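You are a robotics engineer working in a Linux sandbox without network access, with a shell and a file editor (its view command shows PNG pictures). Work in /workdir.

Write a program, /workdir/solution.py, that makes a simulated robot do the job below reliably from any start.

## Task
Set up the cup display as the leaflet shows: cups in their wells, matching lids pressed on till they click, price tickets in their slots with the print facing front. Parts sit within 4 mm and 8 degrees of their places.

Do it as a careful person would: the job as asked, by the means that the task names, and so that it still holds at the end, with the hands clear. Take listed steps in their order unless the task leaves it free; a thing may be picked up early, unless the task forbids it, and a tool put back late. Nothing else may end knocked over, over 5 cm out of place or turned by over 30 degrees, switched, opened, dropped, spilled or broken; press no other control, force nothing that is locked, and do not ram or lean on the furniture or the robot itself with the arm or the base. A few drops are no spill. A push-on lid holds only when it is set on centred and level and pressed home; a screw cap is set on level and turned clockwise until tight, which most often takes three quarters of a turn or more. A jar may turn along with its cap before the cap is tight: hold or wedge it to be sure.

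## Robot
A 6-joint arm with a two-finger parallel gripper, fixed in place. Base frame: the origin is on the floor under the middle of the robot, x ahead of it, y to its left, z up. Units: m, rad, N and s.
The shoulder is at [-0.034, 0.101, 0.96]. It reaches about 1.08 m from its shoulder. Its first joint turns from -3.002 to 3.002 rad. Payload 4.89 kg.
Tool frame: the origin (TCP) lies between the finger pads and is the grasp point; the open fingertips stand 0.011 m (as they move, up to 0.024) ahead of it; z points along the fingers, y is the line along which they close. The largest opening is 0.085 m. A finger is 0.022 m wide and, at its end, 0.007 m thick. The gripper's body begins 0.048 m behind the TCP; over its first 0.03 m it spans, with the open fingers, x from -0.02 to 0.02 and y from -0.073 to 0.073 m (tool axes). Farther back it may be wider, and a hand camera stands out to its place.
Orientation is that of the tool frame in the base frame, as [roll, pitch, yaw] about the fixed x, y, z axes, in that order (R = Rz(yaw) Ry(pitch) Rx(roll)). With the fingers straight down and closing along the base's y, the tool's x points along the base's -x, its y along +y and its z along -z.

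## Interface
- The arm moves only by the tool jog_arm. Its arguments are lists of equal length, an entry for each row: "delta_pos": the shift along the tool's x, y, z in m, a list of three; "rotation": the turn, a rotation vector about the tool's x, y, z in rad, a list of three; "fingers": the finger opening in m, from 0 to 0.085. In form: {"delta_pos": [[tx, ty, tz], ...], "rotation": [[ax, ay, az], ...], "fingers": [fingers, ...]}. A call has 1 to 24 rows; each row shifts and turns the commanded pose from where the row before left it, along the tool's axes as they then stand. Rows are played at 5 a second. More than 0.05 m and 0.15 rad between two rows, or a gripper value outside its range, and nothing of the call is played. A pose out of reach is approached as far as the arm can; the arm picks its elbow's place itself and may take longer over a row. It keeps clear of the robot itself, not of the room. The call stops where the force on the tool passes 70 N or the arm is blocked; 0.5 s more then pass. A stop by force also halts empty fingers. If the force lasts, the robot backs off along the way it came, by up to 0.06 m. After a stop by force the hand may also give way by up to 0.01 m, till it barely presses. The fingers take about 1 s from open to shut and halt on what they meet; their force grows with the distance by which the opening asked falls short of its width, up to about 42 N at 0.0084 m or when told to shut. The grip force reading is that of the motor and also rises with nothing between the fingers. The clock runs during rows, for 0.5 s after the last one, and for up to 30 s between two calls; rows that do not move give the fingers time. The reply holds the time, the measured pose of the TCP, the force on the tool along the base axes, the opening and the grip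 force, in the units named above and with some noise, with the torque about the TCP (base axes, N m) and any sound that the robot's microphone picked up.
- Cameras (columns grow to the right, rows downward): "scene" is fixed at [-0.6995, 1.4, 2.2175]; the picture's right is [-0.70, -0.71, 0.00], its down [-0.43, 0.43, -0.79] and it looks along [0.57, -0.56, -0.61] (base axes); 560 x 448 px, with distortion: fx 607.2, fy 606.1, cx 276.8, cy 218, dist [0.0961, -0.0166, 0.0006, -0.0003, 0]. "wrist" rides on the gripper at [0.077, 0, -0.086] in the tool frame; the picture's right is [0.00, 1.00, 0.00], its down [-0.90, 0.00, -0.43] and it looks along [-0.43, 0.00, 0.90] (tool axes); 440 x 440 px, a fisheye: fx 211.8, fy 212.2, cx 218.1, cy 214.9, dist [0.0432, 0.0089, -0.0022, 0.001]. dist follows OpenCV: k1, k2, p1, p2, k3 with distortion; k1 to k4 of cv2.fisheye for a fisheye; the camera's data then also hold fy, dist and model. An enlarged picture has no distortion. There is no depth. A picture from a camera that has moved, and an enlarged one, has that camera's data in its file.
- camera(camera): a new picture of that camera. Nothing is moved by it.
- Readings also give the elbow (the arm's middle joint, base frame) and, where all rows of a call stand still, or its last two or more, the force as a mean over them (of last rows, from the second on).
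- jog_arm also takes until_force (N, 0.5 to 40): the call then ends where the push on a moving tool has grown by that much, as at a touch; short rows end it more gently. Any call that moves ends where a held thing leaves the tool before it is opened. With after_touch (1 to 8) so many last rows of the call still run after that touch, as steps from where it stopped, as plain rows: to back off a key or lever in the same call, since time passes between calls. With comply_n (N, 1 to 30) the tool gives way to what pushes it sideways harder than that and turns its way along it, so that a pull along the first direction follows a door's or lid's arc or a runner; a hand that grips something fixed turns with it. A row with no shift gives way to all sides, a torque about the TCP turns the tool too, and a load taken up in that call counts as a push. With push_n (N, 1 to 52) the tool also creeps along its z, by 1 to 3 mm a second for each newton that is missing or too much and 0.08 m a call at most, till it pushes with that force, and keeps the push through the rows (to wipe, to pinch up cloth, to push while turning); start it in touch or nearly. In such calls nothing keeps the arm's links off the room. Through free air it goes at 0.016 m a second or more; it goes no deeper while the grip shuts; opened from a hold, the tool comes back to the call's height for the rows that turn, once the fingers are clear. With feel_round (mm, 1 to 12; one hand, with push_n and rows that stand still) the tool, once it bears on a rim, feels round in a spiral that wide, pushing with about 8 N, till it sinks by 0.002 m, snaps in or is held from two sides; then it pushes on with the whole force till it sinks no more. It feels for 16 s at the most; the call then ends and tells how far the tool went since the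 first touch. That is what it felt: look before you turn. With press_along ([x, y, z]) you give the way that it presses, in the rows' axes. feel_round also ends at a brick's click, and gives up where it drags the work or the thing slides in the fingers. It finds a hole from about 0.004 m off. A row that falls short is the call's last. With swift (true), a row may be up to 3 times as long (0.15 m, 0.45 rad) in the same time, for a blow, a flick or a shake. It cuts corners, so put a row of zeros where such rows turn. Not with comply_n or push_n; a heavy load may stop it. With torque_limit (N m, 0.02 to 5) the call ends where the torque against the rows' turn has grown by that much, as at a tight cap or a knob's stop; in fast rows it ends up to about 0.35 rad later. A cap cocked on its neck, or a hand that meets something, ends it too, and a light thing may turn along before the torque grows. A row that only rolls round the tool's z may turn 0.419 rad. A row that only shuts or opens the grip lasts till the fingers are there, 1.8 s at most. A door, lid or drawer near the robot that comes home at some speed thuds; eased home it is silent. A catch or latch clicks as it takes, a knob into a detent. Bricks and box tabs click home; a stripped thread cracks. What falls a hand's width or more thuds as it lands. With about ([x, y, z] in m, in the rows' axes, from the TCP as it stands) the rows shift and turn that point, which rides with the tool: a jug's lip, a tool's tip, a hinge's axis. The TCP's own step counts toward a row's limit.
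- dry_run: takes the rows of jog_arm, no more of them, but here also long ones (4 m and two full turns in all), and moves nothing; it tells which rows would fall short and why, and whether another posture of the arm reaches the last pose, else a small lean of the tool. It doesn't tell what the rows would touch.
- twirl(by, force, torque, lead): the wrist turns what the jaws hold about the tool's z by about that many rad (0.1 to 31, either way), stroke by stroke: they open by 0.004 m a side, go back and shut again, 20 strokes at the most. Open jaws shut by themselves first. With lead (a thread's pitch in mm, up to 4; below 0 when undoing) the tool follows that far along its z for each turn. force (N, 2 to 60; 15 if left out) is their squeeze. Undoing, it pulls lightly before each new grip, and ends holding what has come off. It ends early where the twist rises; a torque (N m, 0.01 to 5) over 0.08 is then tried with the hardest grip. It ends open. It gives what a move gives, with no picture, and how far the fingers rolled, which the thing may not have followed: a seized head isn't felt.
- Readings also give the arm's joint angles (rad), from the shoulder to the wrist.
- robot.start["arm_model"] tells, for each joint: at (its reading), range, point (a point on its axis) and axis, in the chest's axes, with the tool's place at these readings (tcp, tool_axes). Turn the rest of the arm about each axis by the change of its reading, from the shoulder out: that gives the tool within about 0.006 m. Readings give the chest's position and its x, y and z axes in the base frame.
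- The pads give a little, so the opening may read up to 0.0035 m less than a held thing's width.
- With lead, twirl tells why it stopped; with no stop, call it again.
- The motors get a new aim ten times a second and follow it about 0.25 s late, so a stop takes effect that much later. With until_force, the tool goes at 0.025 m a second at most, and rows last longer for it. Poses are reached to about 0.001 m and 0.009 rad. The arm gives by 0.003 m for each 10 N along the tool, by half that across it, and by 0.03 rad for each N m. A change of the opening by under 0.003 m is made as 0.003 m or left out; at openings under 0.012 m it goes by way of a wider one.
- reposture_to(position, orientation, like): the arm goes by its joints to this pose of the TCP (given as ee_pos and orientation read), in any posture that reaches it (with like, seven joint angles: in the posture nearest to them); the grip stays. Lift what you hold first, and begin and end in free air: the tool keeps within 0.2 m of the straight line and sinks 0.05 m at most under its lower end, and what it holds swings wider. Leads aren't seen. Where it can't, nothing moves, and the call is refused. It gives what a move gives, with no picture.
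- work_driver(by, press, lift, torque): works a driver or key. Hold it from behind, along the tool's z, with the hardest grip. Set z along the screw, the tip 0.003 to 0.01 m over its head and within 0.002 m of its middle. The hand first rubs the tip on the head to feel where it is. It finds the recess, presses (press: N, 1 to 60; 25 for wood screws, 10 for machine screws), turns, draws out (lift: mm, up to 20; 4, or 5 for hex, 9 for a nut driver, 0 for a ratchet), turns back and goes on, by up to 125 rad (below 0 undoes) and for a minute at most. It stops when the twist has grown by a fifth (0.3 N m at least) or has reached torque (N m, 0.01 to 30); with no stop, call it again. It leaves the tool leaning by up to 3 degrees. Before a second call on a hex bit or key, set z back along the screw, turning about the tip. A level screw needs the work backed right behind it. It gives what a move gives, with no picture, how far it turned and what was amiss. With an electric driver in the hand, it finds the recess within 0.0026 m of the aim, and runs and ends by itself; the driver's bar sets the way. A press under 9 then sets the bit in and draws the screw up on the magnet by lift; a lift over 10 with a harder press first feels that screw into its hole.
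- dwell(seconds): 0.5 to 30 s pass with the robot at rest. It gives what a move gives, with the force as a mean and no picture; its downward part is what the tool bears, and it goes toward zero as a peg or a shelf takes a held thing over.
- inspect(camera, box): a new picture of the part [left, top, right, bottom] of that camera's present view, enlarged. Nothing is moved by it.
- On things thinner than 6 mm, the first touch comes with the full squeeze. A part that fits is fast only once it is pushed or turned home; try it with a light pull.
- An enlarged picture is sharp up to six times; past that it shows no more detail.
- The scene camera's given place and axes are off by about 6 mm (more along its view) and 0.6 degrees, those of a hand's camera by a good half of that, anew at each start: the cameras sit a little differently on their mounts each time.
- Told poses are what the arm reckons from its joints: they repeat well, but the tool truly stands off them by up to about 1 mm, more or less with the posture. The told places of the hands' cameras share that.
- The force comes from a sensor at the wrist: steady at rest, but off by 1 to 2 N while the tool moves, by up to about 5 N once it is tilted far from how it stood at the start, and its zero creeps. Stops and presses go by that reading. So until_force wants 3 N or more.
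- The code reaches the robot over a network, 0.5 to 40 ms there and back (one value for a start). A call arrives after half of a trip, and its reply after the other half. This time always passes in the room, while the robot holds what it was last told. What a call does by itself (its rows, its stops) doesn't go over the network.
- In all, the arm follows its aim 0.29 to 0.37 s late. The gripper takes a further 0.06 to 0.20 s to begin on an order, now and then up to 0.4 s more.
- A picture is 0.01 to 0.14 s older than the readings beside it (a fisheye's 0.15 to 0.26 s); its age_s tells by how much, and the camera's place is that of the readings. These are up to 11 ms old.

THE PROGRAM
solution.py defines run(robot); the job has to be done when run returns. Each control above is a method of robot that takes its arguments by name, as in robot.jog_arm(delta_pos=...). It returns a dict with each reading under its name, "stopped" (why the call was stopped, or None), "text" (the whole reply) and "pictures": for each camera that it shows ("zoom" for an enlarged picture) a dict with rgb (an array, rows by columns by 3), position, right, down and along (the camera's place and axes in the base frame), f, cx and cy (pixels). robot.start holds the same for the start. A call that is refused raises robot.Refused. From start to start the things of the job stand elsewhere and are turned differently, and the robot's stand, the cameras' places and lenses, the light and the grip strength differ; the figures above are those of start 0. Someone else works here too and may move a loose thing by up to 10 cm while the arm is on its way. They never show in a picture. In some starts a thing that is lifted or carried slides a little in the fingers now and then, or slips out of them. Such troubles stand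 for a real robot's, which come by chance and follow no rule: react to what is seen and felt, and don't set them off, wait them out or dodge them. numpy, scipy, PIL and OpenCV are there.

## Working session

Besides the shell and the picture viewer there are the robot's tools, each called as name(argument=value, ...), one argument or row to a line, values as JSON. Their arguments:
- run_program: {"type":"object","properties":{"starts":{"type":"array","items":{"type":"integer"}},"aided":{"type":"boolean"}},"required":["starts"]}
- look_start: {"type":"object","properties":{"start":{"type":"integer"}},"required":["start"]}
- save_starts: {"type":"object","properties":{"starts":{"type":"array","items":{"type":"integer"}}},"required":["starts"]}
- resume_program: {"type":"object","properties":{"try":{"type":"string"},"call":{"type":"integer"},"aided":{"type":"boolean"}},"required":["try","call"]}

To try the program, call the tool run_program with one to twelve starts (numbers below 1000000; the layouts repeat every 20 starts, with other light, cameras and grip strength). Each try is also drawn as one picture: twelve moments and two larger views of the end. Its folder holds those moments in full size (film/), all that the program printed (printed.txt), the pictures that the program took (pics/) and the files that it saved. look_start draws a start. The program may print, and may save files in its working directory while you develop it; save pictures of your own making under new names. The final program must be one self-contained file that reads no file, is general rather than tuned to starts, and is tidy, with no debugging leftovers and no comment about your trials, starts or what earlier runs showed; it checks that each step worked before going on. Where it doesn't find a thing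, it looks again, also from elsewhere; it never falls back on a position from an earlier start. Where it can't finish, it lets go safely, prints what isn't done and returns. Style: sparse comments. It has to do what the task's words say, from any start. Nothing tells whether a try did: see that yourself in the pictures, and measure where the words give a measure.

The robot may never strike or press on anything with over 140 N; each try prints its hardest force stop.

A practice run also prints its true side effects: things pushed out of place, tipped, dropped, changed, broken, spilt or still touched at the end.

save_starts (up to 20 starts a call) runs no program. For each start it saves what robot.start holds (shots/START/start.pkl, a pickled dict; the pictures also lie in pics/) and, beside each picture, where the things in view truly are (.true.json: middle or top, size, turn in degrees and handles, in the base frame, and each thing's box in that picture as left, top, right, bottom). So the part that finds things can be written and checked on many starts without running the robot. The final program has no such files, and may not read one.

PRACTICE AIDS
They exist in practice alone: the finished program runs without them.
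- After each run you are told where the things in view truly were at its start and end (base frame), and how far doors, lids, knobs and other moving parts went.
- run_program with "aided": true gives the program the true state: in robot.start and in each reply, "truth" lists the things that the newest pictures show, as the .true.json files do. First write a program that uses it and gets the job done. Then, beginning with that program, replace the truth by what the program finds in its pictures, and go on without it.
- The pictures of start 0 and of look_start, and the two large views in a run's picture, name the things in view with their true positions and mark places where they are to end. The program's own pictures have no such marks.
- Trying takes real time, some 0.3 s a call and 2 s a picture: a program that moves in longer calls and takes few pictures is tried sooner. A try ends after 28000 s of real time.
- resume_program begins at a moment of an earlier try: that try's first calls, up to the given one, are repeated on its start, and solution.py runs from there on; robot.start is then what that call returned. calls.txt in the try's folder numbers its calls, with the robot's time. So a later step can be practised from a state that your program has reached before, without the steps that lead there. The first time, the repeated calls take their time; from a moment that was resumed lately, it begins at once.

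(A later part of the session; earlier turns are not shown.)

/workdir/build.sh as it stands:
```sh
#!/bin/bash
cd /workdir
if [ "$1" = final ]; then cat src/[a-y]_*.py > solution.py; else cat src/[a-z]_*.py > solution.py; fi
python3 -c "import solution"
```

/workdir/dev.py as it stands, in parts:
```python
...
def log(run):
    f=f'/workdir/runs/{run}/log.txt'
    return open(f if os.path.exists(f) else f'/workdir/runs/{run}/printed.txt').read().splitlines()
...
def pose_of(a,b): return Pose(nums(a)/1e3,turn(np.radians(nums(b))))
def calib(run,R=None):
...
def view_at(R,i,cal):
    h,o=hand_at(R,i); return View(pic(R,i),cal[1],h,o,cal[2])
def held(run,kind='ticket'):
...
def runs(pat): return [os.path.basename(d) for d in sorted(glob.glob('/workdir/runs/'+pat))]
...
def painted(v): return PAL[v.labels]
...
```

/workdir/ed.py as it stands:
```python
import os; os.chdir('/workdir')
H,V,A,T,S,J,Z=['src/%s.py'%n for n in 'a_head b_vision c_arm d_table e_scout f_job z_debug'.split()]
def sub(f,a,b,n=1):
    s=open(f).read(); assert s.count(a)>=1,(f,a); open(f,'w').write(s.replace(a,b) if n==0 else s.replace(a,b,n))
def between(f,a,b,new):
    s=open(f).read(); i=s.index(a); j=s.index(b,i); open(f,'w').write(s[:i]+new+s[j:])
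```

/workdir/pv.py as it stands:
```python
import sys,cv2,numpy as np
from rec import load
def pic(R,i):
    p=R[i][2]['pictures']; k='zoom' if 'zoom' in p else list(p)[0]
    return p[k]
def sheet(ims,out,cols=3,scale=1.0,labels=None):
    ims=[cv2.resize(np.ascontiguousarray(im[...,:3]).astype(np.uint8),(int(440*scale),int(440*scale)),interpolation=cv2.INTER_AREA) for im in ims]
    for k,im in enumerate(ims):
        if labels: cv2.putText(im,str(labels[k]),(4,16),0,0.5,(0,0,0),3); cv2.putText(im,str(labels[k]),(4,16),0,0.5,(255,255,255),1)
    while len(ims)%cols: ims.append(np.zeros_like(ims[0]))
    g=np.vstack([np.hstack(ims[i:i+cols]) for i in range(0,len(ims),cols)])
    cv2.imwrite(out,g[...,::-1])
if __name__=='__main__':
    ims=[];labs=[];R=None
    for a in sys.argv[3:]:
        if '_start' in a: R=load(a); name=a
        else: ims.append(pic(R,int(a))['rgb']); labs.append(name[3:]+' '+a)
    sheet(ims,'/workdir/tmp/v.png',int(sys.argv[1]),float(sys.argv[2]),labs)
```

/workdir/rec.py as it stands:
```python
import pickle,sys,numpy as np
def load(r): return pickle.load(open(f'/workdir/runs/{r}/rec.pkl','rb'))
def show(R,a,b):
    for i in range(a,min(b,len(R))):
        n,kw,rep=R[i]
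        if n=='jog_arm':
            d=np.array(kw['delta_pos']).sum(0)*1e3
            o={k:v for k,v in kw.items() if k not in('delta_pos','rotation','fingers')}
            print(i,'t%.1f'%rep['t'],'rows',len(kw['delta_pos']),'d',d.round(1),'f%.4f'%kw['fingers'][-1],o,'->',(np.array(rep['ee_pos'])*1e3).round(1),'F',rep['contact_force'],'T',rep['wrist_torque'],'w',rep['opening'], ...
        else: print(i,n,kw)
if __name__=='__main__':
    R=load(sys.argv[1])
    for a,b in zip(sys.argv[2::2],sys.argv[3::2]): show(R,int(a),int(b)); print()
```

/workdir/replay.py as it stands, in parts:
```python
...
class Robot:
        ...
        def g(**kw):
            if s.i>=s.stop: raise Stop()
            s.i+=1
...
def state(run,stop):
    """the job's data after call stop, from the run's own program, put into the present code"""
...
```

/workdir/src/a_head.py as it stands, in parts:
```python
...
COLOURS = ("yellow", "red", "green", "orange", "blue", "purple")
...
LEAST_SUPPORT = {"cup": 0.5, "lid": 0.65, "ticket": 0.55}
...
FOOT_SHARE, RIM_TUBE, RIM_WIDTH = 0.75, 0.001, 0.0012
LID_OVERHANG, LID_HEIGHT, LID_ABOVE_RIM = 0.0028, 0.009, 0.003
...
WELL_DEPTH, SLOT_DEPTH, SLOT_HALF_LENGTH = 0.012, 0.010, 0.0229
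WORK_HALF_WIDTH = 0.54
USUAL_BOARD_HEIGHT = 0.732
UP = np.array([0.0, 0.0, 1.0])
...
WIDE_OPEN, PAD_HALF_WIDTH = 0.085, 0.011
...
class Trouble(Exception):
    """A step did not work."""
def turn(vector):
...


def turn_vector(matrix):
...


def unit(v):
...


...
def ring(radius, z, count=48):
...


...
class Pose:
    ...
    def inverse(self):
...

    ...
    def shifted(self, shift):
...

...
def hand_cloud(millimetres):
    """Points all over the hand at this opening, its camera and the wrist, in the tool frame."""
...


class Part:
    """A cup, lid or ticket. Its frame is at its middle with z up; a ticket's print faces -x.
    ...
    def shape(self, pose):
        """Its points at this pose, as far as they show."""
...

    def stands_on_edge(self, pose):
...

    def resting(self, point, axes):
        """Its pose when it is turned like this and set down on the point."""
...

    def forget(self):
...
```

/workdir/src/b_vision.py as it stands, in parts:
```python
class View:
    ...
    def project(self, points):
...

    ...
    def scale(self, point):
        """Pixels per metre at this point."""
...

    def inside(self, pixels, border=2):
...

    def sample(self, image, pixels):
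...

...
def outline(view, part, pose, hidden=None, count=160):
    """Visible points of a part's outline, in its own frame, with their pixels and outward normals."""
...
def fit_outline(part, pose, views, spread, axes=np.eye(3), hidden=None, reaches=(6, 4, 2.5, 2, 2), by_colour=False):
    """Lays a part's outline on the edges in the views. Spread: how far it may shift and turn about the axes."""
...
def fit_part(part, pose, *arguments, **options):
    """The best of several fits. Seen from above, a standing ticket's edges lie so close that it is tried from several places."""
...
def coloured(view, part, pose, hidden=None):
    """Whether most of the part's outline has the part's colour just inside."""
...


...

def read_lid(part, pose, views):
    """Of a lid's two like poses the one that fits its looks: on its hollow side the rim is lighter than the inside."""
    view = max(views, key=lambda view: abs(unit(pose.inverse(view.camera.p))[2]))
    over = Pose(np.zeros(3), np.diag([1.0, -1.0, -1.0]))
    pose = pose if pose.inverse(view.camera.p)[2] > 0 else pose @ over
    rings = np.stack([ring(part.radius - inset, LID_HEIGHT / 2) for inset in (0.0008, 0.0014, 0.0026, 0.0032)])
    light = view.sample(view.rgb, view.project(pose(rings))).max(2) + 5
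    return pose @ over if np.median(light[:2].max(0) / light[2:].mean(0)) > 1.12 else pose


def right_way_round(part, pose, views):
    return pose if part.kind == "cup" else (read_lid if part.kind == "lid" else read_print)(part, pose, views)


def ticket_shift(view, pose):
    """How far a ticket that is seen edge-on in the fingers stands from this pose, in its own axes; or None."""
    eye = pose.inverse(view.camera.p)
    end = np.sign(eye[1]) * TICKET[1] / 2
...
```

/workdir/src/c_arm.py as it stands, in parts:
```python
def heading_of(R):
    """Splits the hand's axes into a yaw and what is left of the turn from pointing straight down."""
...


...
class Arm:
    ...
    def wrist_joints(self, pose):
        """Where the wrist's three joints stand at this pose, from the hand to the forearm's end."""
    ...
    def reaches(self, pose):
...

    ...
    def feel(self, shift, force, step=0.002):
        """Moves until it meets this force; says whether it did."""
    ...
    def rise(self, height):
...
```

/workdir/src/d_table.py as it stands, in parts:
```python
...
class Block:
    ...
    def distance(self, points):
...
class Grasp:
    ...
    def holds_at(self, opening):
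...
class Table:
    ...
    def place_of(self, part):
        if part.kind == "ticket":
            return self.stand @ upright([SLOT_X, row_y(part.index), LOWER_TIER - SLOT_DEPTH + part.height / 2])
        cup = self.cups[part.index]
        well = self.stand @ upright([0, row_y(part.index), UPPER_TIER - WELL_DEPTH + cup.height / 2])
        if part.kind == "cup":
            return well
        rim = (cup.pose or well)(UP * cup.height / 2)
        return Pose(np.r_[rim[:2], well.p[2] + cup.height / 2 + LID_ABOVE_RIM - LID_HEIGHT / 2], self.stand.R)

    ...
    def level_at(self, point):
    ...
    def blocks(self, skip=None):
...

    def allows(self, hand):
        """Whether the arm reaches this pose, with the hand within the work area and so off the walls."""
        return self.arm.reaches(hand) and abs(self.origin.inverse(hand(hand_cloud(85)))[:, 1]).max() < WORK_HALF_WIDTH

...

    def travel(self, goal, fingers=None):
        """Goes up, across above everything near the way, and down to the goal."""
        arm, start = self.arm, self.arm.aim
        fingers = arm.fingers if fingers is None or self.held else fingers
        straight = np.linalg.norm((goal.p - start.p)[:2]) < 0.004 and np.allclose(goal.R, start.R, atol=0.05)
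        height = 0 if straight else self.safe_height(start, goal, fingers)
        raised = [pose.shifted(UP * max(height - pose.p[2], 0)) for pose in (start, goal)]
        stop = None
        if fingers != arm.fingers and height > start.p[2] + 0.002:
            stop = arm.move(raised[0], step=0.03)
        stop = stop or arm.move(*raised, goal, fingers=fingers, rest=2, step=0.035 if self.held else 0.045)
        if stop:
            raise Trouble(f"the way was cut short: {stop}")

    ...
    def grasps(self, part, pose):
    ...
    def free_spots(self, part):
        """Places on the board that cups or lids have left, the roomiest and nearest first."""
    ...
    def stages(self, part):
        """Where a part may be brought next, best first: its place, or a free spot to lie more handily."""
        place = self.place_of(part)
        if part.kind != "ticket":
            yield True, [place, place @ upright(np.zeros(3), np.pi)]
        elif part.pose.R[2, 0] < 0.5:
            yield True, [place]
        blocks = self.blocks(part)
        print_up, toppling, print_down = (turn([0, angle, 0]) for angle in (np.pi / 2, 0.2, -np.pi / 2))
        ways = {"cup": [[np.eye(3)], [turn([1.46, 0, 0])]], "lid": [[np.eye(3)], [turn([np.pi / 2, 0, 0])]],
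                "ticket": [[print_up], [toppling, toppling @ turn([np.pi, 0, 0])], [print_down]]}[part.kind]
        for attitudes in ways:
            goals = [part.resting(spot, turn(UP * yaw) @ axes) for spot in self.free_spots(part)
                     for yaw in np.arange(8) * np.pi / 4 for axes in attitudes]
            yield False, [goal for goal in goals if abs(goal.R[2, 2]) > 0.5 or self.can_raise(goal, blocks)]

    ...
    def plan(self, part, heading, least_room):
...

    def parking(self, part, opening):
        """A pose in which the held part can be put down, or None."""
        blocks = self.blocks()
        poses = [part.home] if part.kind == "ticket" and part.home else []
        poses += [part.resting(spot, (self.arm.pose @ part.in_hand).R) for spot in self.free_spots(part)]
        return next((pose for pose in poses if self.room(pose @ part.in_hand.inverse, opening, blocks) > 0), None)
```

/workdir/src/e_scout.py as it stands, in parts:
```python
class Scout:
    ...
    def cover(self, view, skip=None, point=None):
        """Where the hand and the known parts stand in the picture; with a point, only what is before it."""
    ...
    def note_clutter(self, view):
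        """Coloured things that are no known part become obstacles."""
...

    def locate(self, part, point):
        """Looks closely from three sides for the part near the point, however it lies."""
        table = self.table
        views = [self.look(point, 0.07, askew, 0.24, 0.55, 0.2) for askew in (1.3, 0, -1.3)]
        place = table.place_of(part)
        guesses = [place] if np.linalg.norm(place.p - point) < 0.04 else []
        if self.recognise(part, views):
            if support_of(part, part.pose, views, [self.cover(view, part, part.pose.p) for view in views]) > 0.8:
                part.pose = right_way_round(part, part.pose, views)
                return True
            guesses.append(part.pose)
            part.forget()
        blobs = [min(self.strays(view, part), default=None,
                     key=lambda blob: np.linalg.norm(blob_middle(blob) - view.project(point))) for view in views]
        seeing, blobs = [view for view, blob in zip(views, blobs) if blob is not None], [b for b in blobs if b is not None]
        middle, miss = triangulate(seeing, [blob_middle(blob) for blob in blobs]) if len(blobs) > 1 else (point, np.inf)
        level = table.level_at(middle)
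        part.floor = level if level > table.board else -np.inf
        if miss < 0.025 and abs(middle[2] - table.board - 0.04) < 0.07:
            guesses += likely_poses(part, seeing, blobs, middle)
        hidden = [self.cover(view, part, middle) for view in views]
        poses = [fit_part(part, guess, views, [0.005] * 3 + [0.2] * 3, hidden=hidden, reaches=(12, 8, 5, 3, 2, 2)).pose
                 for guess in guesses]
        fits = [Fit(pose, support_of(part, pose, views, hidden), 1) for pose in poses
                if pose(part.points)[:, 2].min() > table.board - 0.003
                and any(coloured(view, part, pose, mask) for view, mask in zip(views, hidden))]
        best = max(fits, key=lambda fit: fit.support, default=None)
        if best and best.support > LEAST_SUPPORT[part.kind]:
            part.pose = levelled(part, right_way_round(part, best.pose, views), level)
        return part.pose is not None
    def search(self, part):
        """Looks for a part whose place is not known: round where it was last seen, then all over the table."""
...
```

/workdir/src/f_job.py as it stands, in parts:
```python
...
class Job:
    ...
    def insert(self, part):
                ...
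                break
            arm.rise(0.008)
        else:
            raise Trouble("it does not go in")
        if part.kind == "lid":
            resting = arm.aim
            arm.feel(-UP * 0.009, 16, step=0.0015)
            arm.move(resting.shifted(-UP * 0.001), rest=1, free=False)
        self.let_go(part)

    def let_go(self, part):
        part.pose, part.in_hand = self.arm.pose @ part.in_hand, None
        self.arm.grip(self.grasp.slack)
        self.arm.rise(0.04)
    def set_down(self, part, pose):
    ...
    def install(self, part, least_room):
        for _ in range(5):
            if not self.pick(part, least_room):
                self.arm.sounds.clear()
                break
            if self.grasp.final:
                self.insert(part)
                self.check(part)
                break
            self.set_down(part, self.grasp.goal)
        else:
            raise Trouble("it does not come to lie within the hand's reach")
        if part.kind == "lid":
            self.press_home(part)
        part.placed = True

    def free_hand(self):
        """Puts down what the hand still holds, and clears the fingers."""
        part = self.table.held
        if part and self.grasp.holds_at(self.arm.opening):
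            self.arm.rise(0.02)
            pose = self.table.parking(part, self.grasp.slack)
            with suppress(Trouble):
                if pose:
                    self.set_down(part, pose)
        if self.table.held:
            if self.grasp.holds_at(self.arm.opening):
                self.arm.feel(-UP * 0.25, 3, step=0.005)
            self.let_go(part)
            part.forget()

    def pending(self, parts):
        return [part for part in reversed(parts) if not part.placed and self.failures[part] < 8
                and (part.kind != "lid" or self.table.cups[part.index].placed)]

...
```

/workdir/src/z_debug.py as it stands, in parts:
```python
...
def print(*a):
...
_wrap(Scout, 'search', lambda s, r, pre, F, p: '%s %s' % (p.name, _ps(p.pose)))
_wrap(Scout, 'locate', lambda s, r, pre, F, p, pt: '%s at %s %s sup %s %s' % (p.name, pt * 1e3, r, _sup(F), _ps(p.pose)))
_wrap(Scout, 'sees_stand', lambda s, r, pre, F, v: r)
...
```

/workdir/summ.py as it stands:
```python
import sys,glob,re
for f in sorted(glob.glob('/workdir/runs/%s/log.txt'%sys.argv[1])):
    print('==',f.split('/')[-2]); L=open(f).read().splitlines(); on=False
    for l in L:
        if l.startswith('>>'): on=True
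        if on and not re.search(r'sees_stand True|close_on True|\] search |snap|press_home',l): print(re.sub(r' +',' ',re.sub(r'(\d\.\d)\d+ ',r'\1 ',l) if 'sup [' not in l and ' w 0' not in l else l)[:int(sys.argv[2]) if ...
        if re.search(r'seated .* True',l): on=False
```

```bash
cd /workdir && python3 - <<'E'
from ed import *
sub(H,'WORK_HALF_WIDTH = 0.54','WORK_HALF_WIDTH = 0.545')
between(T,'    def allows(self','    def travel(self','''    def bulk(self, hand, opening):
        """Points all over the hand and the wrist's joints at this pose."""
        joints = self.arm.wrist_joints(hand)[:, None] + np.vstack([ring(0.065, -0.03, 8), -0.068 * UP])
        return np.vstack([hand(hand_cloud(round(opening * 1000))), joints.reshape(-1, 3)])

    def allows(self, hand):
        """Whether the arm reaches this pose within the work area, and so keeps off the walls."""
        return self.arm.reaches(hand) and abs(self.origin.inverse(self.bulk(hand, WIDE_OPEN))[:, 1]).max() < WORK_HALF_WIDTH

    def room(self, hand, opening, blocks, ground=np.inf):
        """The least sideways room round the hand as it comes down to this pose; -1 where it cannot get there."""
        points = self.bulk(hand, opening)
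        fingers = hand.inverse(points)[:, 2] > -0.04
        if (points[:, 2] < min(self.board, ground) + np.where(fingers, -0.002, 0.008)).any():
            return -1
        if not (self.allows(hand) and self.arm.reaches(hand.shifted(UP * 0.06))):
            return -1
        lowest = points[:, 2].min()
        return min([0.05] + [block.distance(points[points[:, 2] < block.top + 0.003]).min() for block in blocks
                             if block.top + 0.003 > lowest and block.distance(hand.p) < 0.45])

    def safe_height(self, start, goal, fingers):
        """How high the TCP has to be for the hand and its load to pass over everything on the way."""
        load = self.held.in_hand(self.held.points) if self.held else np.zeros((0, 3))
        angle = abs(heading_of(goal.R)[0] - heading_of(start.R)[0]) + np.linalg.norm(turn_vector(start.R.T @ goal.R))
        count = 1 + int(np.ceil(np.linalg.norm(goal.p - start.p) / 0.02 + angle / 0.2))
        way = [between(start, goal, share) for share in np.linspace(0, 1, count)]
        points = np.vstack([cloud - UP * pose.p[2] for pose in way
                            for cloud in (self.bulk(pose, self.arm.opening)[::2], self.bulk(pose, fingers)[1::2], pose(load))])
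        heights = [self.board - points[:, 2].min()]
        for block in self.blocks():
            near = block.distance(points) < (0.11 if block.loose else 0.02)
            heights.append(block.top - points[near, 2].min(initial=np.inf))
        return max(heights) + 0.013

''')
between(T,'''        print_up, toppling, print_down =''','''        for attitudes in ways:''','''        if part.kind == "ticket":
            print_up, toppling, print_down = (turn([0, angle, 0]) for angle in (np.pi / 2, 0.2, -np.pi / 2))
            ways = [[print_up], [toppling, toppling @ turn([np.pi, 0, 0])], [print_down]]
        else:
            lying = 1.46 if part.kind == "cup" else np.pi / 2
            ways = [[turn([angle, 0, 0]) for angle in angles] for angles in ([0], [lying, -lying], [np.pi])]
''')
sub(J,'''        self.let_go(part)
        part.forget()

    def press_home''','''        self.let_go(part)
        if part.kind == "ticket":
            part.forget()

    def press_home''')
E
cat > t19.py <<'E'
from dev import *
from replay import state
import time
def show(p):
    t=time.time(); g=tb.plan(p,None,0.002); h=g.goal@g.in_hand.inverse
    print('  ',p.name,'final',g.final,'pick',np.degrees(heading_of(g.hand.R)[0]).round(),np.degrees(heading_of(g.hand.R)[1]).round(),g.touches_down,'put',np.degrees(heading_of(h.R)[0]).round(),np.degrees(heading_of(h.R)[1]).round(),(g.goal.p*1e3).round(),g.goal.R[:,2],'%.1fs'%(time.time()-t)); return g
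for run,call,name,pose in (('017_start7',114,'red cup',('651.09 252.86 752.09','-100. -7.5 102.9')),('017_start4',677,'yellow lid',('541.16 -41.71 745.7','-11.8 -160.8 2.3')),('017_start11',246,'red lid',('832.82 226.04 739.42','-180 -1.3 0')),('015_start5',389,'yellow ticket',('507.42 262.72 735.34','-0.2 -90 0.2'))):
    job,R,cal=state(run,call); tb=job.table; p=[q for q in tb.parts if q.name==name][0]; p.pose=pose_of(*pose); p.floor=-np.inf; print(run)
    for k in range(5):
        try: g=show(p)
        except Trouble as e: print(e); break
        if g.final: break
        p.pose=g.goal
        if p.kind=='ticket' and abs(p.pose.R[2,2])>0.5: p.pose=p.resting(np.r_[p.pose.p[:2],tb.board],turn(UP*p.pose.yaw)@turn([0,np.pi/2,0]))
E
python3 t19.py; python3 summ.py '017_start11' 200 2>/dev/null | sed -E 's/sup \[([^]]{0,30})[^]]*\]/sup [\1]/' | grep -A22 "orange ticket: INJ"
```

```text
017_start7
the hand has no room to take it
017_start4
   yellow lid final False pick -0.0 [-0. 17. -0.] False put -90.0 [-0. -2. -0.] [ 514. -193.  738.] [ 0. -0. -1.] 0.8s
   yellow lid final False pick -40.0 [ 0. 52. -0.] True put 0.0 [ -0. -38.  -0.] [ 514. -193.  755.] [ 1. -0.  0.] 7.4s
   yellow lid final True pick -0.0 [-0. 43. -0.] False put -90.0 [ -0. -47.   0.] [670. 252. 788.] [0. 0. 1.] 0.1s
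017_start11
   red lid final False pick 0.0 [-0. -0.  0.] False put -90.0 [0. 0. 0.] [ 616. -142.  739.] [ 0. -0. -1.] 4.2s
   red lid final False pick -30.0 [ 0. 52. -0.] True put -90.0 [  0. -38.   0.] [638. 407. 757.] [ 0. -1.  0.] 6.5s
   red lid final True pick -90.0 [ 0. 43. -0.] False put -90.0 [  0. -47.  -0.] [772. 233. 794.] [-0. -0.  1.] 0.1s
015_start5
   yellow ticket final False pick -0.0 [-0.  0. -0.] True put -90.0 [-0.  0. -0.] [ 449. -146.  735.] [0. 1. 0.] 1.6s
   yellow ticket final False pick 90.0 [  0. -34.   0.] True put -45.0 [-0. 67.  0.] [471. 490. 752.] [-0.14  0.14 -0.98] 1.7s
   yellow ticket final True pick -45.0 [ 0. 43. -0.] True put -0.0 [  0. -47.   0.] [551. 302. 758.] [ 0. -0.  1.] 0.3s
>> orange ticket: INJECTED drop at 0.09
 [310 539s] locate orange ticket at [646.85 -13.24 749.43] True sup [0.39, 0.44, 0.39, 0.33, 0.91, ] [655.82 -14.22 735.44] [ 0.6 90. -0.6]
 [312 544s] confirm orange ticket True sup [0.84] [656.77 -14.57 734.87] [ 0.5 90. -0.5]
 [317 553s] pick orange ticket w 0.0439 f 11 yaw -1 lean 0 final False in_hand [ 0.04 -0. 19.43] [ 0. -90. 0.]
 [319 558s] weigh_grip True w 0.0439 sup [0.57, 0.97] change [1.98 0.9 1.49] [0.3 4.8 0.2]
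 [323 567s] set_down [ 616.1 -142.3 735.43] [ 69.3 69.3 -69.3]
 [332 583s] locate orange ticket at [ 607.04 -141.3 749.43] True sup [0.26, 0.28, 0.37, 0.93, 0.93, ] [ 616.33 -141.61 735.43] [ 69.3 69
 [334 587s] confirm orange ticket False sup [0.56] [ 615.54 -143.55 735.4 ] [ 69.9 68.9 -69.9]
 [342 603s] locate orange ticket at [ 606.89 -140.89 749.43] True sup [0.3, 0.31, 0.38, 0.91, 0.91, 0] [ 616.39 -141.71 735.43] [ 69.3 69.3 
 [344 608s] confirm orange ticket False sup [0.53] [ 615.94 -142.87 735.37] [ 69.1 69.4 -69.1]
 [352 623s] locate orange ticket at [ 607. -141.67 749.43] True sup [0.3, 0.34, 0.37, 0.95, 0.95, 0] [ 616.25 -141.47 735.43] [ 69.3 69.3
 [354 628s] confirm orange ticket False sup [0.51] [ 615.74 -143.58 735.3 ] [ 69.6 69.1 -69.6]
 [362 643s] locate orange ticket at [ 607.09 -141.25 749.43] True sup [0.29, 0.31, 0.34, 0.93, 0.93, ] [ 616.09 -141.69 735.43] [ 69.3 6
 [364 648s] confirm orange ticket False sup [0.66] [ 615.56 -143.77 735.61] [ 69.6 69.1 -69.6]
 [372 663s] locate orange ticket at [ 606.89 -141.33 749.43] True sup [0.25, 0.34, 0.36, 0.89, 0.89, ] [ 616.2 -141.55 735.43] [ 69.3 69
 [374 668s] confirm orange ticket False sup [0.51] [ 615.78 -142.52 735.38] [ 69.1 69.4 -69.1]
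 [382 683s] locate orange ticket at [ 606.87 -141.49 749.43] True sup [0.27, 0.37, 0.39, 0.91, 0.91, ] [ 616.23 -141.7 735.43] [ 69.3 69
 [384 688s] confirm orange ticket False sup [0.51] [ 615.7 -142.66 735.38] [ 69.1 69.4 -69.1]
 [392 704s] locate orange ticket at [ 607.38 -141.72 749.43] True sup [0.29, 0.3, 0.35, 0.95, 0.96, 0] [ 616.42 -141.72 735.43] [ 69.3 69.3 -
 [394 709s] confirm orange ticket False sup [0.55] [ 615.85 -142.9 735.44] [ 69.1 69.4 -69.1]
>> orange ticket: it could not be taken
 [397 714s] confirm green ticket True sup [0.94] [618.06 295.03 754.19] [ 0. 0.2 -0. ]
 [400 720s] pick green ticket w 0.0020 f 23 yaw -90 lean 0 final True in_hand [ 0.46 0. 30.21] [-127.3 -127.3 0. ]
```

```bash
cd /workdir && cat > t24.py <<'E'
from dev import *
from replay import state
job,R,cal=state('017_start11',333); tb=job.table; p=tb.tickets[3]; v=view_at(R,334,cal)
print(p.pose.p*1e3)
ims=[]
for sp in ((0.004,0.004,0.0004,0.001,0.001,0.05),(0.004,0.004,0.003,0.001,0.001,0.05)):
  for bc in (True,False):
    f=fit_outline(p,p.pose,[v],sp,reaches=(9,6,4,2.5,2),by_colour=bc); print(bc,f.pose.p*1e3,f.support,coloured(v,p,f.pose))
im=cv2.resize(v.rgb.astype(np.uint8),None,fx=1.5,fy=1.5)
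for pose,c in ((p.pose,(0,255,0)),(f.pose,(0,0,255))):
    for q in outline(v,p,pose)[1]: cv2.circle(im,tuple(((q+.5)*1.5).astype(int).tolist()),1,c,-1)
cv2.imwrite('tmp/v.png',np.hstack([im,cv2.resize(painted(v),im.shape[1::-1])])[...,::-1])
job,R,cal=state('017_start7',114); tb=job.table; p=tb.cups[1]; p.pose=pose_of('651.09 252.86 752.09','-100. -7.5 102.9'); p.floor=-np.inf
print(p.pose.R[:,2]); bl=tb.blocks(p); bottom=p.pose(p.points)[:,2].min()
for g in tb.grasps(p,p.pose):
    r=tb.room(g.hand,g.wide,bl,bottom)
    if r>-0.008: print(np.degrees(heading_of(g.hand.R)[0]).round(),np.degrees(heading_of(g.hand.R)[1]).round(),g.hand.p*1e3,round(r*1e3,1))
E
python3 t24.py | head -40
```

```text
[ 616.33 -141.61  735.43]
True [ 615.54 -143.55  735.4 ] 0.55625 False
False [ 615.76 -142.71  735.28] 0.50625 False
True [ 615.64 -142.51  732.62] 0.84375 False
False [ 615.64 -142.5   732.64] 0.83125 False
[-0.93  0.34  0.12]
-20.0 [-0. 43. -0.] [640.09 256.93 762.63] -7.8
```

View /workdir/tmp/v.png

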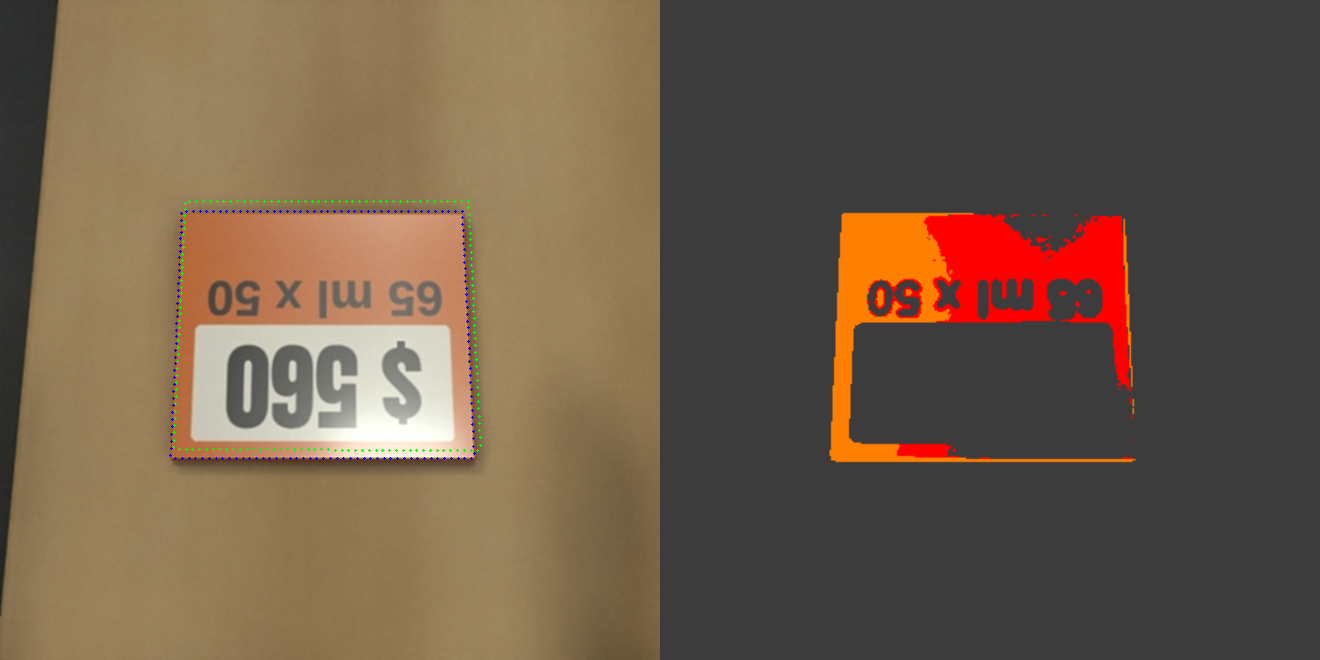

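```bash
cd /workdir && python3 - <<'E'
from ed import *
between(S,'''            standing = part.stands_on_edge(part.pose)''','''            if attempt or part.kind''','''            spread, axes = (0.004, 0.004, 0.003 if part.kind == "ticket" else 0.0004, 0.001, 0.001, 0.05), np.eye(3)
            if part.stands_on_edge(part.pose):
                spread, axes = (0.004, 0.004, 0.0004, 0.003, 0.05, 0.05), part.pose.R
            fit = fit_part(part, part.pose, [view], spread, axes, hidden=[self.cover(view, part, part.pose.p)],
                           reaches=(9, 6, 4, 2.5, 2))
            if fit.support > (LEAST_SUPPORT[part.kind] if trusted or coloured(view, part, fit.pose) else 0.85):
                part.pose = fit.pose
                if part.kind != "ticket":
                    self.note_clutter(view)
                return True
            if trusted:
                return True
''')
between(T,'''            spots = [(part.height / 2, 0.017, 0)''','''        for sign in (1, -1):''','''            spots = [(0, 2 * part.radius, 0.0025, 0)]
            if part.kind == "cup":
                spots = [(part.height / 2, 2 * part.radius, 0.017, 0), (part.height / 2, 2 * part.radius, 0.011, 1),
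                         (-0.005, (1 + FOOT_SHARE) * part.radius, 0.004, 3)]
            for across in ring(1, 0, 36) @ self.stand.R.T:
                if abs(across @ axis) < 0.1:
                    across = unit(across - (across @ axis) * axis)
                    frame = Pose(pose.p, np.stack([across, np.cross(axis, across), axis], 1))
                    yield from ((frame, across, width, pose(UP * z), depth, cost) for z, width, depth, cost in spots)
            return
''')
E
python3 t19.py | head -5;  python3 summ.py '017_start4' 200 2>/dev/null | sed -E 's/sup \[([^]]{0,30})[^]]*\]/sup [\1]/' | grep -A12 "blue lid: INJ" | grep -v "weigh\|sink"; python3 summ.py '017_start7' 200 2>/dev/null | sed -E 's/sup \[([^]]{0,30})[^]]*\]/sup [\1]/' | grep -A32 "yellow ticket: INJ"
```

```text
017_start7
   red cup final False pick -20.0 [ -0. -43.  -0.] False put -90.0 [-0. 40.  0.] [621. 308. 754.] [0. 0. 1.] 0.5s
   red cup final True pick -90.0 [ 0.  0. -0.] False put -90.0 [-0.  0. -0.] [771. 134. 776.] [ 0. -0.  1.] 0.3s
017_start4
   yellow lid final False pick -0.0 [-0. 17. -0.] False put -90.0 [-0. -2. -0.] [ 514. -193.  738.] [ 0. -0. -1.] 1.1s
>> blue lid: INJECTED drop at 0.77
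 [199 322s] locate blue lid at [670. -21. 808.92] True sup [0.42, 0.86, 0.79, 0.73, 0.74, ] [590.94 -50.43 752.91] [ -0. 0. -76.2]
 [201 326s] confirm blue lid True sup [0.91] [591.3 -50.41 753.43] [ 0. -0. -76.3]
 [204 331s] pick blue lid w 0.0559 f 22 yaw -20 lean -0 final True in_hand [-0.01 -0. 16.97] [127.3 127.3 0. ]
>> yellow ticket: INJECTED drop at 0.10
 [963 1517s] locate yellow ticket at [644.54 84.04 749.69] True sup [0.36, 0.43, 0.33, 0.81, 0.81, ] [652.2 83.28 735.69] [ 0.4 90. -0.4]
 [965 1521s] confirm yellow ticket True sup [1.0] [652.34 83.14 735.09] [-0. 90. 0.]
 [970 1530s] pick yellow ticket w 0.0441 f 11 yaw 0 lean 0 final False in_hand [ 0.2 -0. 19.51] [ 0. -90. -0.]
 [972 1535s] weigh_grip True w 0.0441 sup [0.99, 0.93] change [-0.49 0.48 0.44] [0.1 0.6 0.1]
 [976 1543s] set_down [700.3 402.7 735.69] [ 69.3 69.3 -69.3]
 [985 1558s] locate yellow ticket at [691.39 403.93 749.69] True sup [0.28, 0.34, 0.38, 0.78, 0.78, ] [700.71 404.14 735.69] [ 69.4 69.2 -69.4]
 [987 1562s] confirm yellow ticket False sup [0.46] [700.41 404.74 735.55] [ 69.1 69.4 -69.1]
 [997 1579s] locate yellow ticket at [691.9 404.24 749.69] True sup [0.29, 0.33, 0.37, 0.77, 0.77, ] [700.45 404.05 735.69] [ 69. 69.5 -69. ]
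 [999 1584s] confirm yellow ticket False sup [0.49] [700.47 402.35 735.38] [ 69.1 69.4 -69.1]
 [1009 1600s] locate yellow ticket at [691.92 403.81 749.69] True sup [0.29, 0.34, 0.39, 0.75, 0.75, ] [700.67 404.03 735.69] [ 69.4 69.2 -69.4
 [1011 1605s] confirm yellow ticket False sup [0.53] [700.36 402.05 735.49] [ 69.1 69.4 -69.1]
 [1021 1621s] locate yellow ticket at [691.66 404.23 749.69] True sup [0.32, 0.32, 0.37, 0.83, 0.83, ] [700.44 404.25 735.69] [ 69.4 69.
 [1023 1626s] confirm yellow ticket False sup [0.46] [700.53 404.54 735.59] [ 69.1 69.4 -69.1]
 [1033 1643s] locate yellow ticket at [691.59 404.01 749.69] True sup [0.27, 0.3, 0.42, 0.78, 0.77, 0] [700.93 403.66 735.69] [ 68.9 69.5 -68.9]
 [1035 1647s] confirm yellow ticket True sup [0.5] [700.33 402.37 735.41] [ 69.2 69.4 -69.2]
 [1040 1657s] pick yellow ticket w 0.0441 f 15 yaw -90 lean -63 final True in_hand [-8.85 0. 20.07] [ -0. -153. 0.]
 [1043 1664s] weigh_grip True w 0.0441 sup [0.58, 0.99] change [-2.8 -0.29 1.31] [-0.4 -2.7 -0.1]
 [1046 1668s] sink short 6.8 off [0.6 0.33] F [1.9, -0.1, 2.0]
 [1049 1671s] weigh_grip True w 0.0441 sup [0.94, 0.94] change [-0.27 0.47 -0.06] [-0.1 0. -0. ]
 [1054 1677s] sink short 7.4 off [ 0.8 -0.15] F [1.0, 1.1, 1.3]
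 [1057 1679s] weigh_grip True w 0.0441 sup [0.99, 0.98] change [ 0.23 -0.46 0.19] [ 0. -0.1 -0. ]
 [1062 1685s] sink short 8.6 off [-0.9 0.33] F [1.6, 1.4, 1.5]
 [1065 1688s] weigh_grip True w 0.0441 sup [0.98, 0.95] change [-0.04 0.14 -0.22] [-0.1 0.1 0.1]
 [1068 1692s] sink short 7.0 off [0.7 0.12] F [1.4, 0.4, 1.7]
>> yellow ticket: it does not go in
 [1072 1697s] weigh_grip True w 0.0441 sup [1.0, 1.0] change [-0.14 0.02 0.12] [-0. -0.3 -0.1]
 [1076 1704s] set_down [617.3 64.7 754.46] [-0. -0. -0.]
 [1084 1715s] locate yellow ticket at [624.74 66.15 749.69] True sup [0.91, 1.0, 0.92, -0.91] [617.44 65.88 754.55] [ 0. -0. 0.7]
 [1086 1717s] confirm yellow ticket True sup [1.0] [617.61 65.6 754.35] [ 0.1 -0. 0.5]
 [1090 1724s] pick yellow ticket w 0.0021 f 33 yaw -90 lean -0 final True in_hand [-0.29 -0. 29.55] [-127.3 -127.3 0.1]
 [1092 1727s] weigh_grip True w 0.0021 sup [] change [ 0.08 -0.1 -0. ] [ 0. 0. -0.]
 [1095 1732s] sink short -0.3 off [ 0.1 -0.2 ] F [0.3, 0.4, 0.6]
```

```bash
cd /workdir && cat > t25.py <<'E'
from dev import *
ims=[]
def ratio(view,part,pose):
    over = Pose(np.zeros(3), np.diag([1.0, -1.0, -1.0]))
    pose = pose if pose.inverse(view.camera.p)[2] > 0 else pose @ over
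    rings = np.stack([ring(part.radius - inset, LID_HEIGHT / 2) for inset in np.arange(0.0002,0.0085,0.0006)])
    light = view.sample(view.rgb, view.project(pose(rings))).max(2) + 5
    return np.median(light[1:3].max(0) / light[4:6].mean(0)), np.median(abs(np.log(light[1:3].mean(0) / light[4:7].mean(0)))), unit(pose.inverse(view.camera.p))[2]
k=0
for run in runs('017_*'):
    R=load(run); cal=calib(run,R); seen=set()
    for l in log(run):
        m=re.search(r'\[(\d+) \d+s\] locate (\w+) lid at .* True sup \[(.*?)\] \[(.*?)\] \[(.*?)\]',l)
        if not m: continue
        p=Part('lid',COLOURS.index(m.group(2))); pose=pose_of(m.group(4),m.group(5)); i=int(m.group(1))
        key=(m.group(2),tuple((pose.p/0.03).round()))
        if key in seen: continue
        seen.add(key)
        ins=[j for j in range(i+1) if R[j][0]=='inspect'][-3:]; vs=[view_at(R,j,cal) for j in ins]
        print(k,run,i,m.group(2),'up %.1f'%pose.R[2,2],' | '.join('%.2f %.2f e%.1f'%ratio(v,p,pose) for v in vs))
        v=max(vs,key=lambda v: ratio(v,p,pose)[2]); c=v.project(pose.p); s=int(v.scale(pose.p)*0.07)
        im=cv2.resize(cv2.getRectSubPix(v.rgb.astype(np.uint8),(s,s),tuple(c.tolist())),(170,170)); cv2.putText(im,str(k),(3,16),0,.6,(255,255,255),2); ims.append(im); k+=1
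ims+=[np.zeros_like(ims[0])]*(-len(ims)%6)
cv2.imwrite('tmp/v.png',np.vstack([np.hstack(ims[j:j+6]) for j in range(0,len(ims),6)])[...,::-1])
E
python3 t25.py
```

```text
0 017_start11 205 green up 0.6 1.08 0.06 e0.9 | 1.17 0.13 e0.5 | 1.01 0.04 e0.1
1 017_start11 246 red up -1.0 1.29 0.19 e0.9 | 1.37 0.27 e0.9 | 1.34 0.22 e0.9
2 017_start4 166 purple up 1.0 0.99 0.06 e0.9 | 0.99 0.05 e0.8 | 1.01 0.05 e0.8
3 017_start4 199 blue up 1.0 1.01 0.02 e0.9 | 1.10 0.10 e1.0 | 1.11 0.07 e0.9
4 017_start4 286 blue up -1.0 1.38 0.20 e0.9 | 1.27 0.20 e0.9 | 1.30 0.23 e0.9
5 017_start4 308 blue up -0.0 1.20 0.12 e0.5 | 0.99 0.02 e0.0 | 1.17 0.13 e0.5
6 017_start4 388 blue up -1.0 1.35 0.29 e0.8 | 1.29 0.22 e0.8 | 1.27 0.19 e0.8
7 017_start4 580 orange up 1.0 1.00 0.03 e0.9 | 0.99 0.04 e0.9 | 0.99 0.03 e0.9
8 017_start4 592 orange up 1.0 1.00 0.04 e0.9 | 1.00 0.02 e0.9 | 0.99 0.03 e0.8
9 017_start4 626 green up 1.0 1.00 0.04 e0.9 | 0.99 0.02 e0.9 | 1.00 0.02 e0.9
10 017_start4 677 yellow up -0.9 1.15 0.10 e0.8 | 1.11 0.10 e0.6 | 1.17 0.12 e0.8
11 017_start7 146 purple up 1.0 0.99 0.04 e0.9 | 0.98 0.07 e0.8 | 1.00 0.06 e0.8
12 017_start7 195 orange up 0.9 0.99 0.05 e0.7 | 1.01 0.02 e0.8 | 0.99 0.04 e0.9
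13 017_start7 235 green up -1.0 1.28 0.14 e0.8 | 1.28 0.21 e0.9 | 1.33 0.26 e0.9
14 017_start7 258 green up -0.0 1.34 0.17 e0.5 | 1.01 0.03 e0.0 | 1.17 0.13 e0.5
15 017_start7 342 green up -1.0 1.36 0.26 e0.8 | 1.34 0.26 e0.8 | 1.35 0.28 e0.9
16 017_start7 364 green up -0.0 1.33 0.18 e0.5 | 1.01 0.02 e0.0 | 1.19 0.14 e0.5
17 017_start7 477 green up -0.0 1.30 0.17 e0.5 | 1.02 0.04 e0.0 | 1.19 0.14 e0.5
18 017_start7 769 green up -1.0 1.42 0.20 e0.9 | 1.33 0.25 e0.9 | 1.38 0.25 e0.9
19 017_start7 811 yellow up 0.9 1.00 0.05 e0.8 | 1.00 0.04 e1.0 | 0.99 0.03 e0.8
```

View /workdir/tmp/v.png

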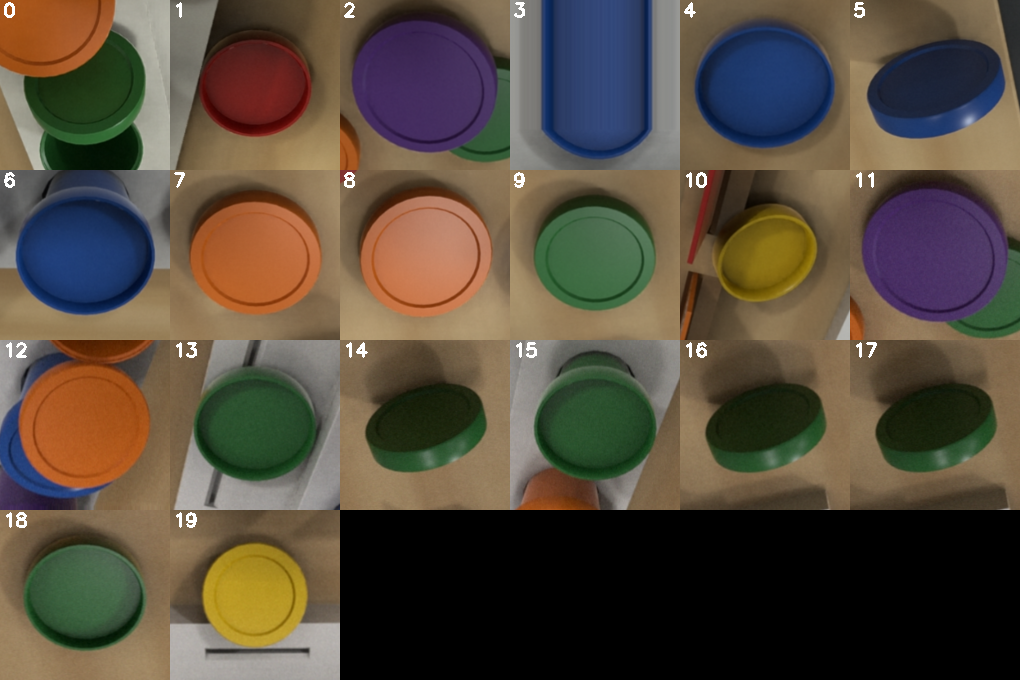

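```bash
cd /workdir && python3 - <<'E'
from ed import *
between(V,'def read_lid(','def right_way_round','''def read_lid(part, pose, views):
    """Of a lid's two like poses the one that fits its looks: its top has a dark groove, its hollow side a light rim."""
    over = Pose(np.zeros(3), np.diag([1.0, -1.0, -1.0]))
    rings = np.stack([ring(part.radius - inset / 1000, LID_HEIGHT / 2) for inset in (0.8, 1.4, 2.6, 3.2, 3.8, 5, 5.6, 7)])

    def top_shows(view, pose):
        at = view.project(pose(rings))
        light = np.log(view.sample(view.rgb, at).max(2) + 5)[:, view.inside(at).all(0)]
        rim, groove = light[:2].max(0) - light[2:4].mean(0), light[[4, 7]].mean(0) - light[5:7].min(0)
        return np.clip(groove - rim, -0.15, 0.15).sum()

    heights = [unit(pose.inverse(view.camera.p))[2] for view in views]
    score = sum(height ** 3 * top_shows(view, pose if height > 0 else pose @ over) for view, height in zip(views, heights))
    return pose if score > 0 else pose @ over


''')
sub(S,'def locate(self, part, point):','def locate(self, part, point, centred=False):')
sub(S,'''        level = table.level_at(middle)
        part.floor = level if level > table.board else -np.inf
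        if miss < 0.025 and abs(middle[2] - table.board - 0.04) < 0.07:
''','''        level = table.level_at(middle)
        part.floor = level if level > table.board else -np.inf
        if miss < 0.025 and abs(middle[2] - table.board - 0.04) < 0.07:
            if not centred and np.linalg.norm(middle - point) > 0.04:
                return self.locate(part, middle, centred=True)
''')
sub(Z,"lambda s, r, pre, F, p, pt: '%s at","lambda s, r, pre, F, p, pt: '%s at")
sub('t25.py',"' | '.join('%.2f %.2f e%.1f'%ratio(v,p,pose) for v in vs))","read_lid(p,pose,vs).R[:,2], pose.R[:,2])")
E
python3 t25.py; ./build.sh
```

```text
0 017_start11 205 green up 0.6 [ 0.14  0.78 -0.61] [-0.14 -0.78  0.61]
1 017_start11 246 red up -1.0 [ 0. -0. -1.] [ 0. -0. -1.]
2 017_start4 166 purple up 1.0 [ 0.12 -0.13  0.98] [ 0.12 -0.13  0.98]
3 017_start4 199 blue up 1.0 [ 0.  0. -1.] [0. 0. 1.]
4 017_start4 286 blue up -1.0 [ 0. -0. -1.] [ 0. -0. -1.]
5 017_start4 308 blue up -0.0 [ 0.  1. -0.] [ 0.  1. -0.]
6 017_start4 388 blue up -1.0 [-0. -0. -1.] [-0. -0. -1.]
7 017_start4 580 orange up 1.0 [-0.  0.  1.] [-0.  0.  1.]
8 017_start4 592 orange up 1.0 [-0.  0.  1.] [-0.  0.  1.]
9 017_start4 626 green up 1.0 [-0.  0.  1.] [-0.  0.  1.]
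10 017_start4 677 yellow up -0.9 [-0.32 -0.   -0.95] [-0.32 -0.   -0.95]
11 017_start7 146 purple up 1.0 [ 0.1  -0.15  0.98] [ 0.1  -0.15  0.98]
12 017_start7 195 orange up 0.9 [0.1  0.39 0.91] [0.1  0.39 0.91]
13 017_start7 235 green up -1.0 [-0.  0. -1.] [-0.  0. -1.]
14 017_start7 258 green up -0.0 [-0.01  1.   -0.01] [-0.01  1.   -0.01]
15 017_start7 342 green up -1.0 [ 0.  0. -1.] [ 0.  0. -1.]
16 017_start7 364 green up -0.0 [ 0.02 -1.    0.  ] [-0.02  1.   -0.  ]
17 017_start7 477 green up -0.0 [-0. -1.  0.] [ 0.  1. -0.]
18 017_start7 769 green up -1.0 [ 0.  0. -1.] [ 0.  0. -1.]
19 017_start7 811 yellow up 0.9 [-0.45 -0.01  0.9 ] [-0.45 -0.01  0.9 ]
```

```bash
cd /workdir && python3 - <<'E'
from ed import *
sub(V,'''        light = np.log(view.sample(view.rgb, at).max(2) + 5)[:, view.inside(at).all(0)]
''','''        shown = view.inside(at) & (view.sample((view.labels == part.index).astype(np.uint8), at) > 0)
        light = np.log(view.sample(view.rgb, at).max(2) + 5)[:, shown.all(0)]
''')
sub(V,"    return pose if score > 0 else pose @ over","    print('%.2f'%score,end=' ')\n    return pose if score > 0 else pose @ over")
E
python3 t25.py | cut -c1-75; python3 - <<'E'
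from ed import *
sub(V,"    print('%.2f'%score,end=' ')\n","")
E
```

```text
-0.78 0 017_start11 205 green up 0.6 [ 0.14  0.78 -0.61] [-0.14 -0.78  0.61
9.99 1 017_start11 246 red up -1.0 [ 0. -0. -1.] [ 0. -0. -1.]
3.58 2 017_start4 166 purple up 1.0 [ 0.12 -0.13  0.98] [ 0.12 -0.13  0.98]
-5.02 3 017_start4 199 blue up 1.0 [ 0.  0. -1.] [0. 0. 1.]
11.52 4 017_start4 286 blue up -1.0 [ 0. -0. -1.] [ 0. -0. -1.]
-0.09 5 017_start4 308 blue up -0.0 [-0. -1.  0.] [ 0.  1. -0.]
10.74 6 017_start4 388 blue up -1.0 [-0. -0. -1.] [-0. -0. -1.]
8.93 7 017_start4 580 orange up 1.0 [-0.  0.  1.] [-0.  0.  1.]
7.21 8 017_start4 592 orange up 1.0 [-0.  0.  1.] [-0.  0.  1.]
10.56 9 017_start4 626 green up 1.0 [-0.  0.  1.] [-0.  0.  1.]
4.65 10 017_start4 677 yellow up -0.9 [-0.32 -0.   -0.95] [-0.32 -0.   -0.9
3.82 11 017_start7 146 purple up 1.0 [ 0.1  -0.15  0.98] [ 0.1  -0.15  0.98
5.33 12 017_start7 195 orange up 0.9 [0.1  0.39 0.91] [0.1  0.39 0.91]
10.39 13 017_start7 235 green up -1.0 [-0.  0. -1.] [-0.  0. -1.]
-0.29 14 017_start7 258 green up -0.0 [ 0.01 -1.    0.01] [-0.01  1.   -0.0
11.63 15 017_start7 342 green up -1.0 [ 0.  0. -1.] [ 0.  0. -1.]
-0.40 16 017_start7 364 green up -0.0 [ 0.02 -1.    0.  ] [-0.02  1.   -0. 
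-0.56 17 017_start7 477 green up -0.0 [-0. -1.  0.] [ 0.  1. -0.]
11.54 18 017_start7 769 green up -1.0 [ 0.  0. -1.] [ 0.  0. -1.]
6.84 19 017_start7 811 yellow up 0.9 [-0.45 -0.01  0.9 ] [-0.45 -0.01  0.9 
```

```bash
cd /workdir && python3 - <<'E'
from ed import *
sub(J,'''        self.let_go(part)
        if part.kind == "ticket":
            part.forget()
''','''        self.let_go(part)
''')
sub(J,'''            self.set_down(part, self.grasp.goal)
''','''            self.set_down(part, self.grasp.goal)
            if part.kind == "ticket":
                part.forget()
''')
between(J,'    def free_hand(self','    def pending(','''    def free_hand(self):
        """Puts down what the hand still holds, and clears the fingers."""
        arm, part = self.arm, self.table.held
        if part is None:
            return
        if self.grasp.holds_at(arm.opening):
            with suppress(Trouble):
                arm.rise(0.02)
                self.set_down(part, self.table.parking(part, self.grasp.slack))
        if self.table.held:
            if self.grasp.holds_at(arm.opening):
                arm.feel(-UP * 0.25, 3, step=0.005)
            self.let_go(part)
        part.forget()

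''')
between(T,'    def parking(self','        return next((pose for pose in poses','''    def parking(self, part, opening):
        """A pose in which the held part can be put down."""
        blocks, axes = self.blocks(), (self.arm.pose @ part.in_hand).R
        poses = [part.home] if part.kind == "ticket" and part.home else []
        poses += [part.resting(spot, turn(UP * yaw) @ axes) for yaw in (0, np.pi / 2, -np.pi / 2) for spot in self.free_spots(part)]
''')
sub(T,'''        return next((pose for pose in poses if self.room(pose @ part.in_hand.inverse, opening, blocks) > 0), None)
''','''        for pose in poses:
            if self.room(pose @ part.in_hand.inverse, opening, blocks) > 0:
                return pose
        raise Trouble("there is no room to put it down")
''')
E
./build.sh
```

```text
(no output)
```

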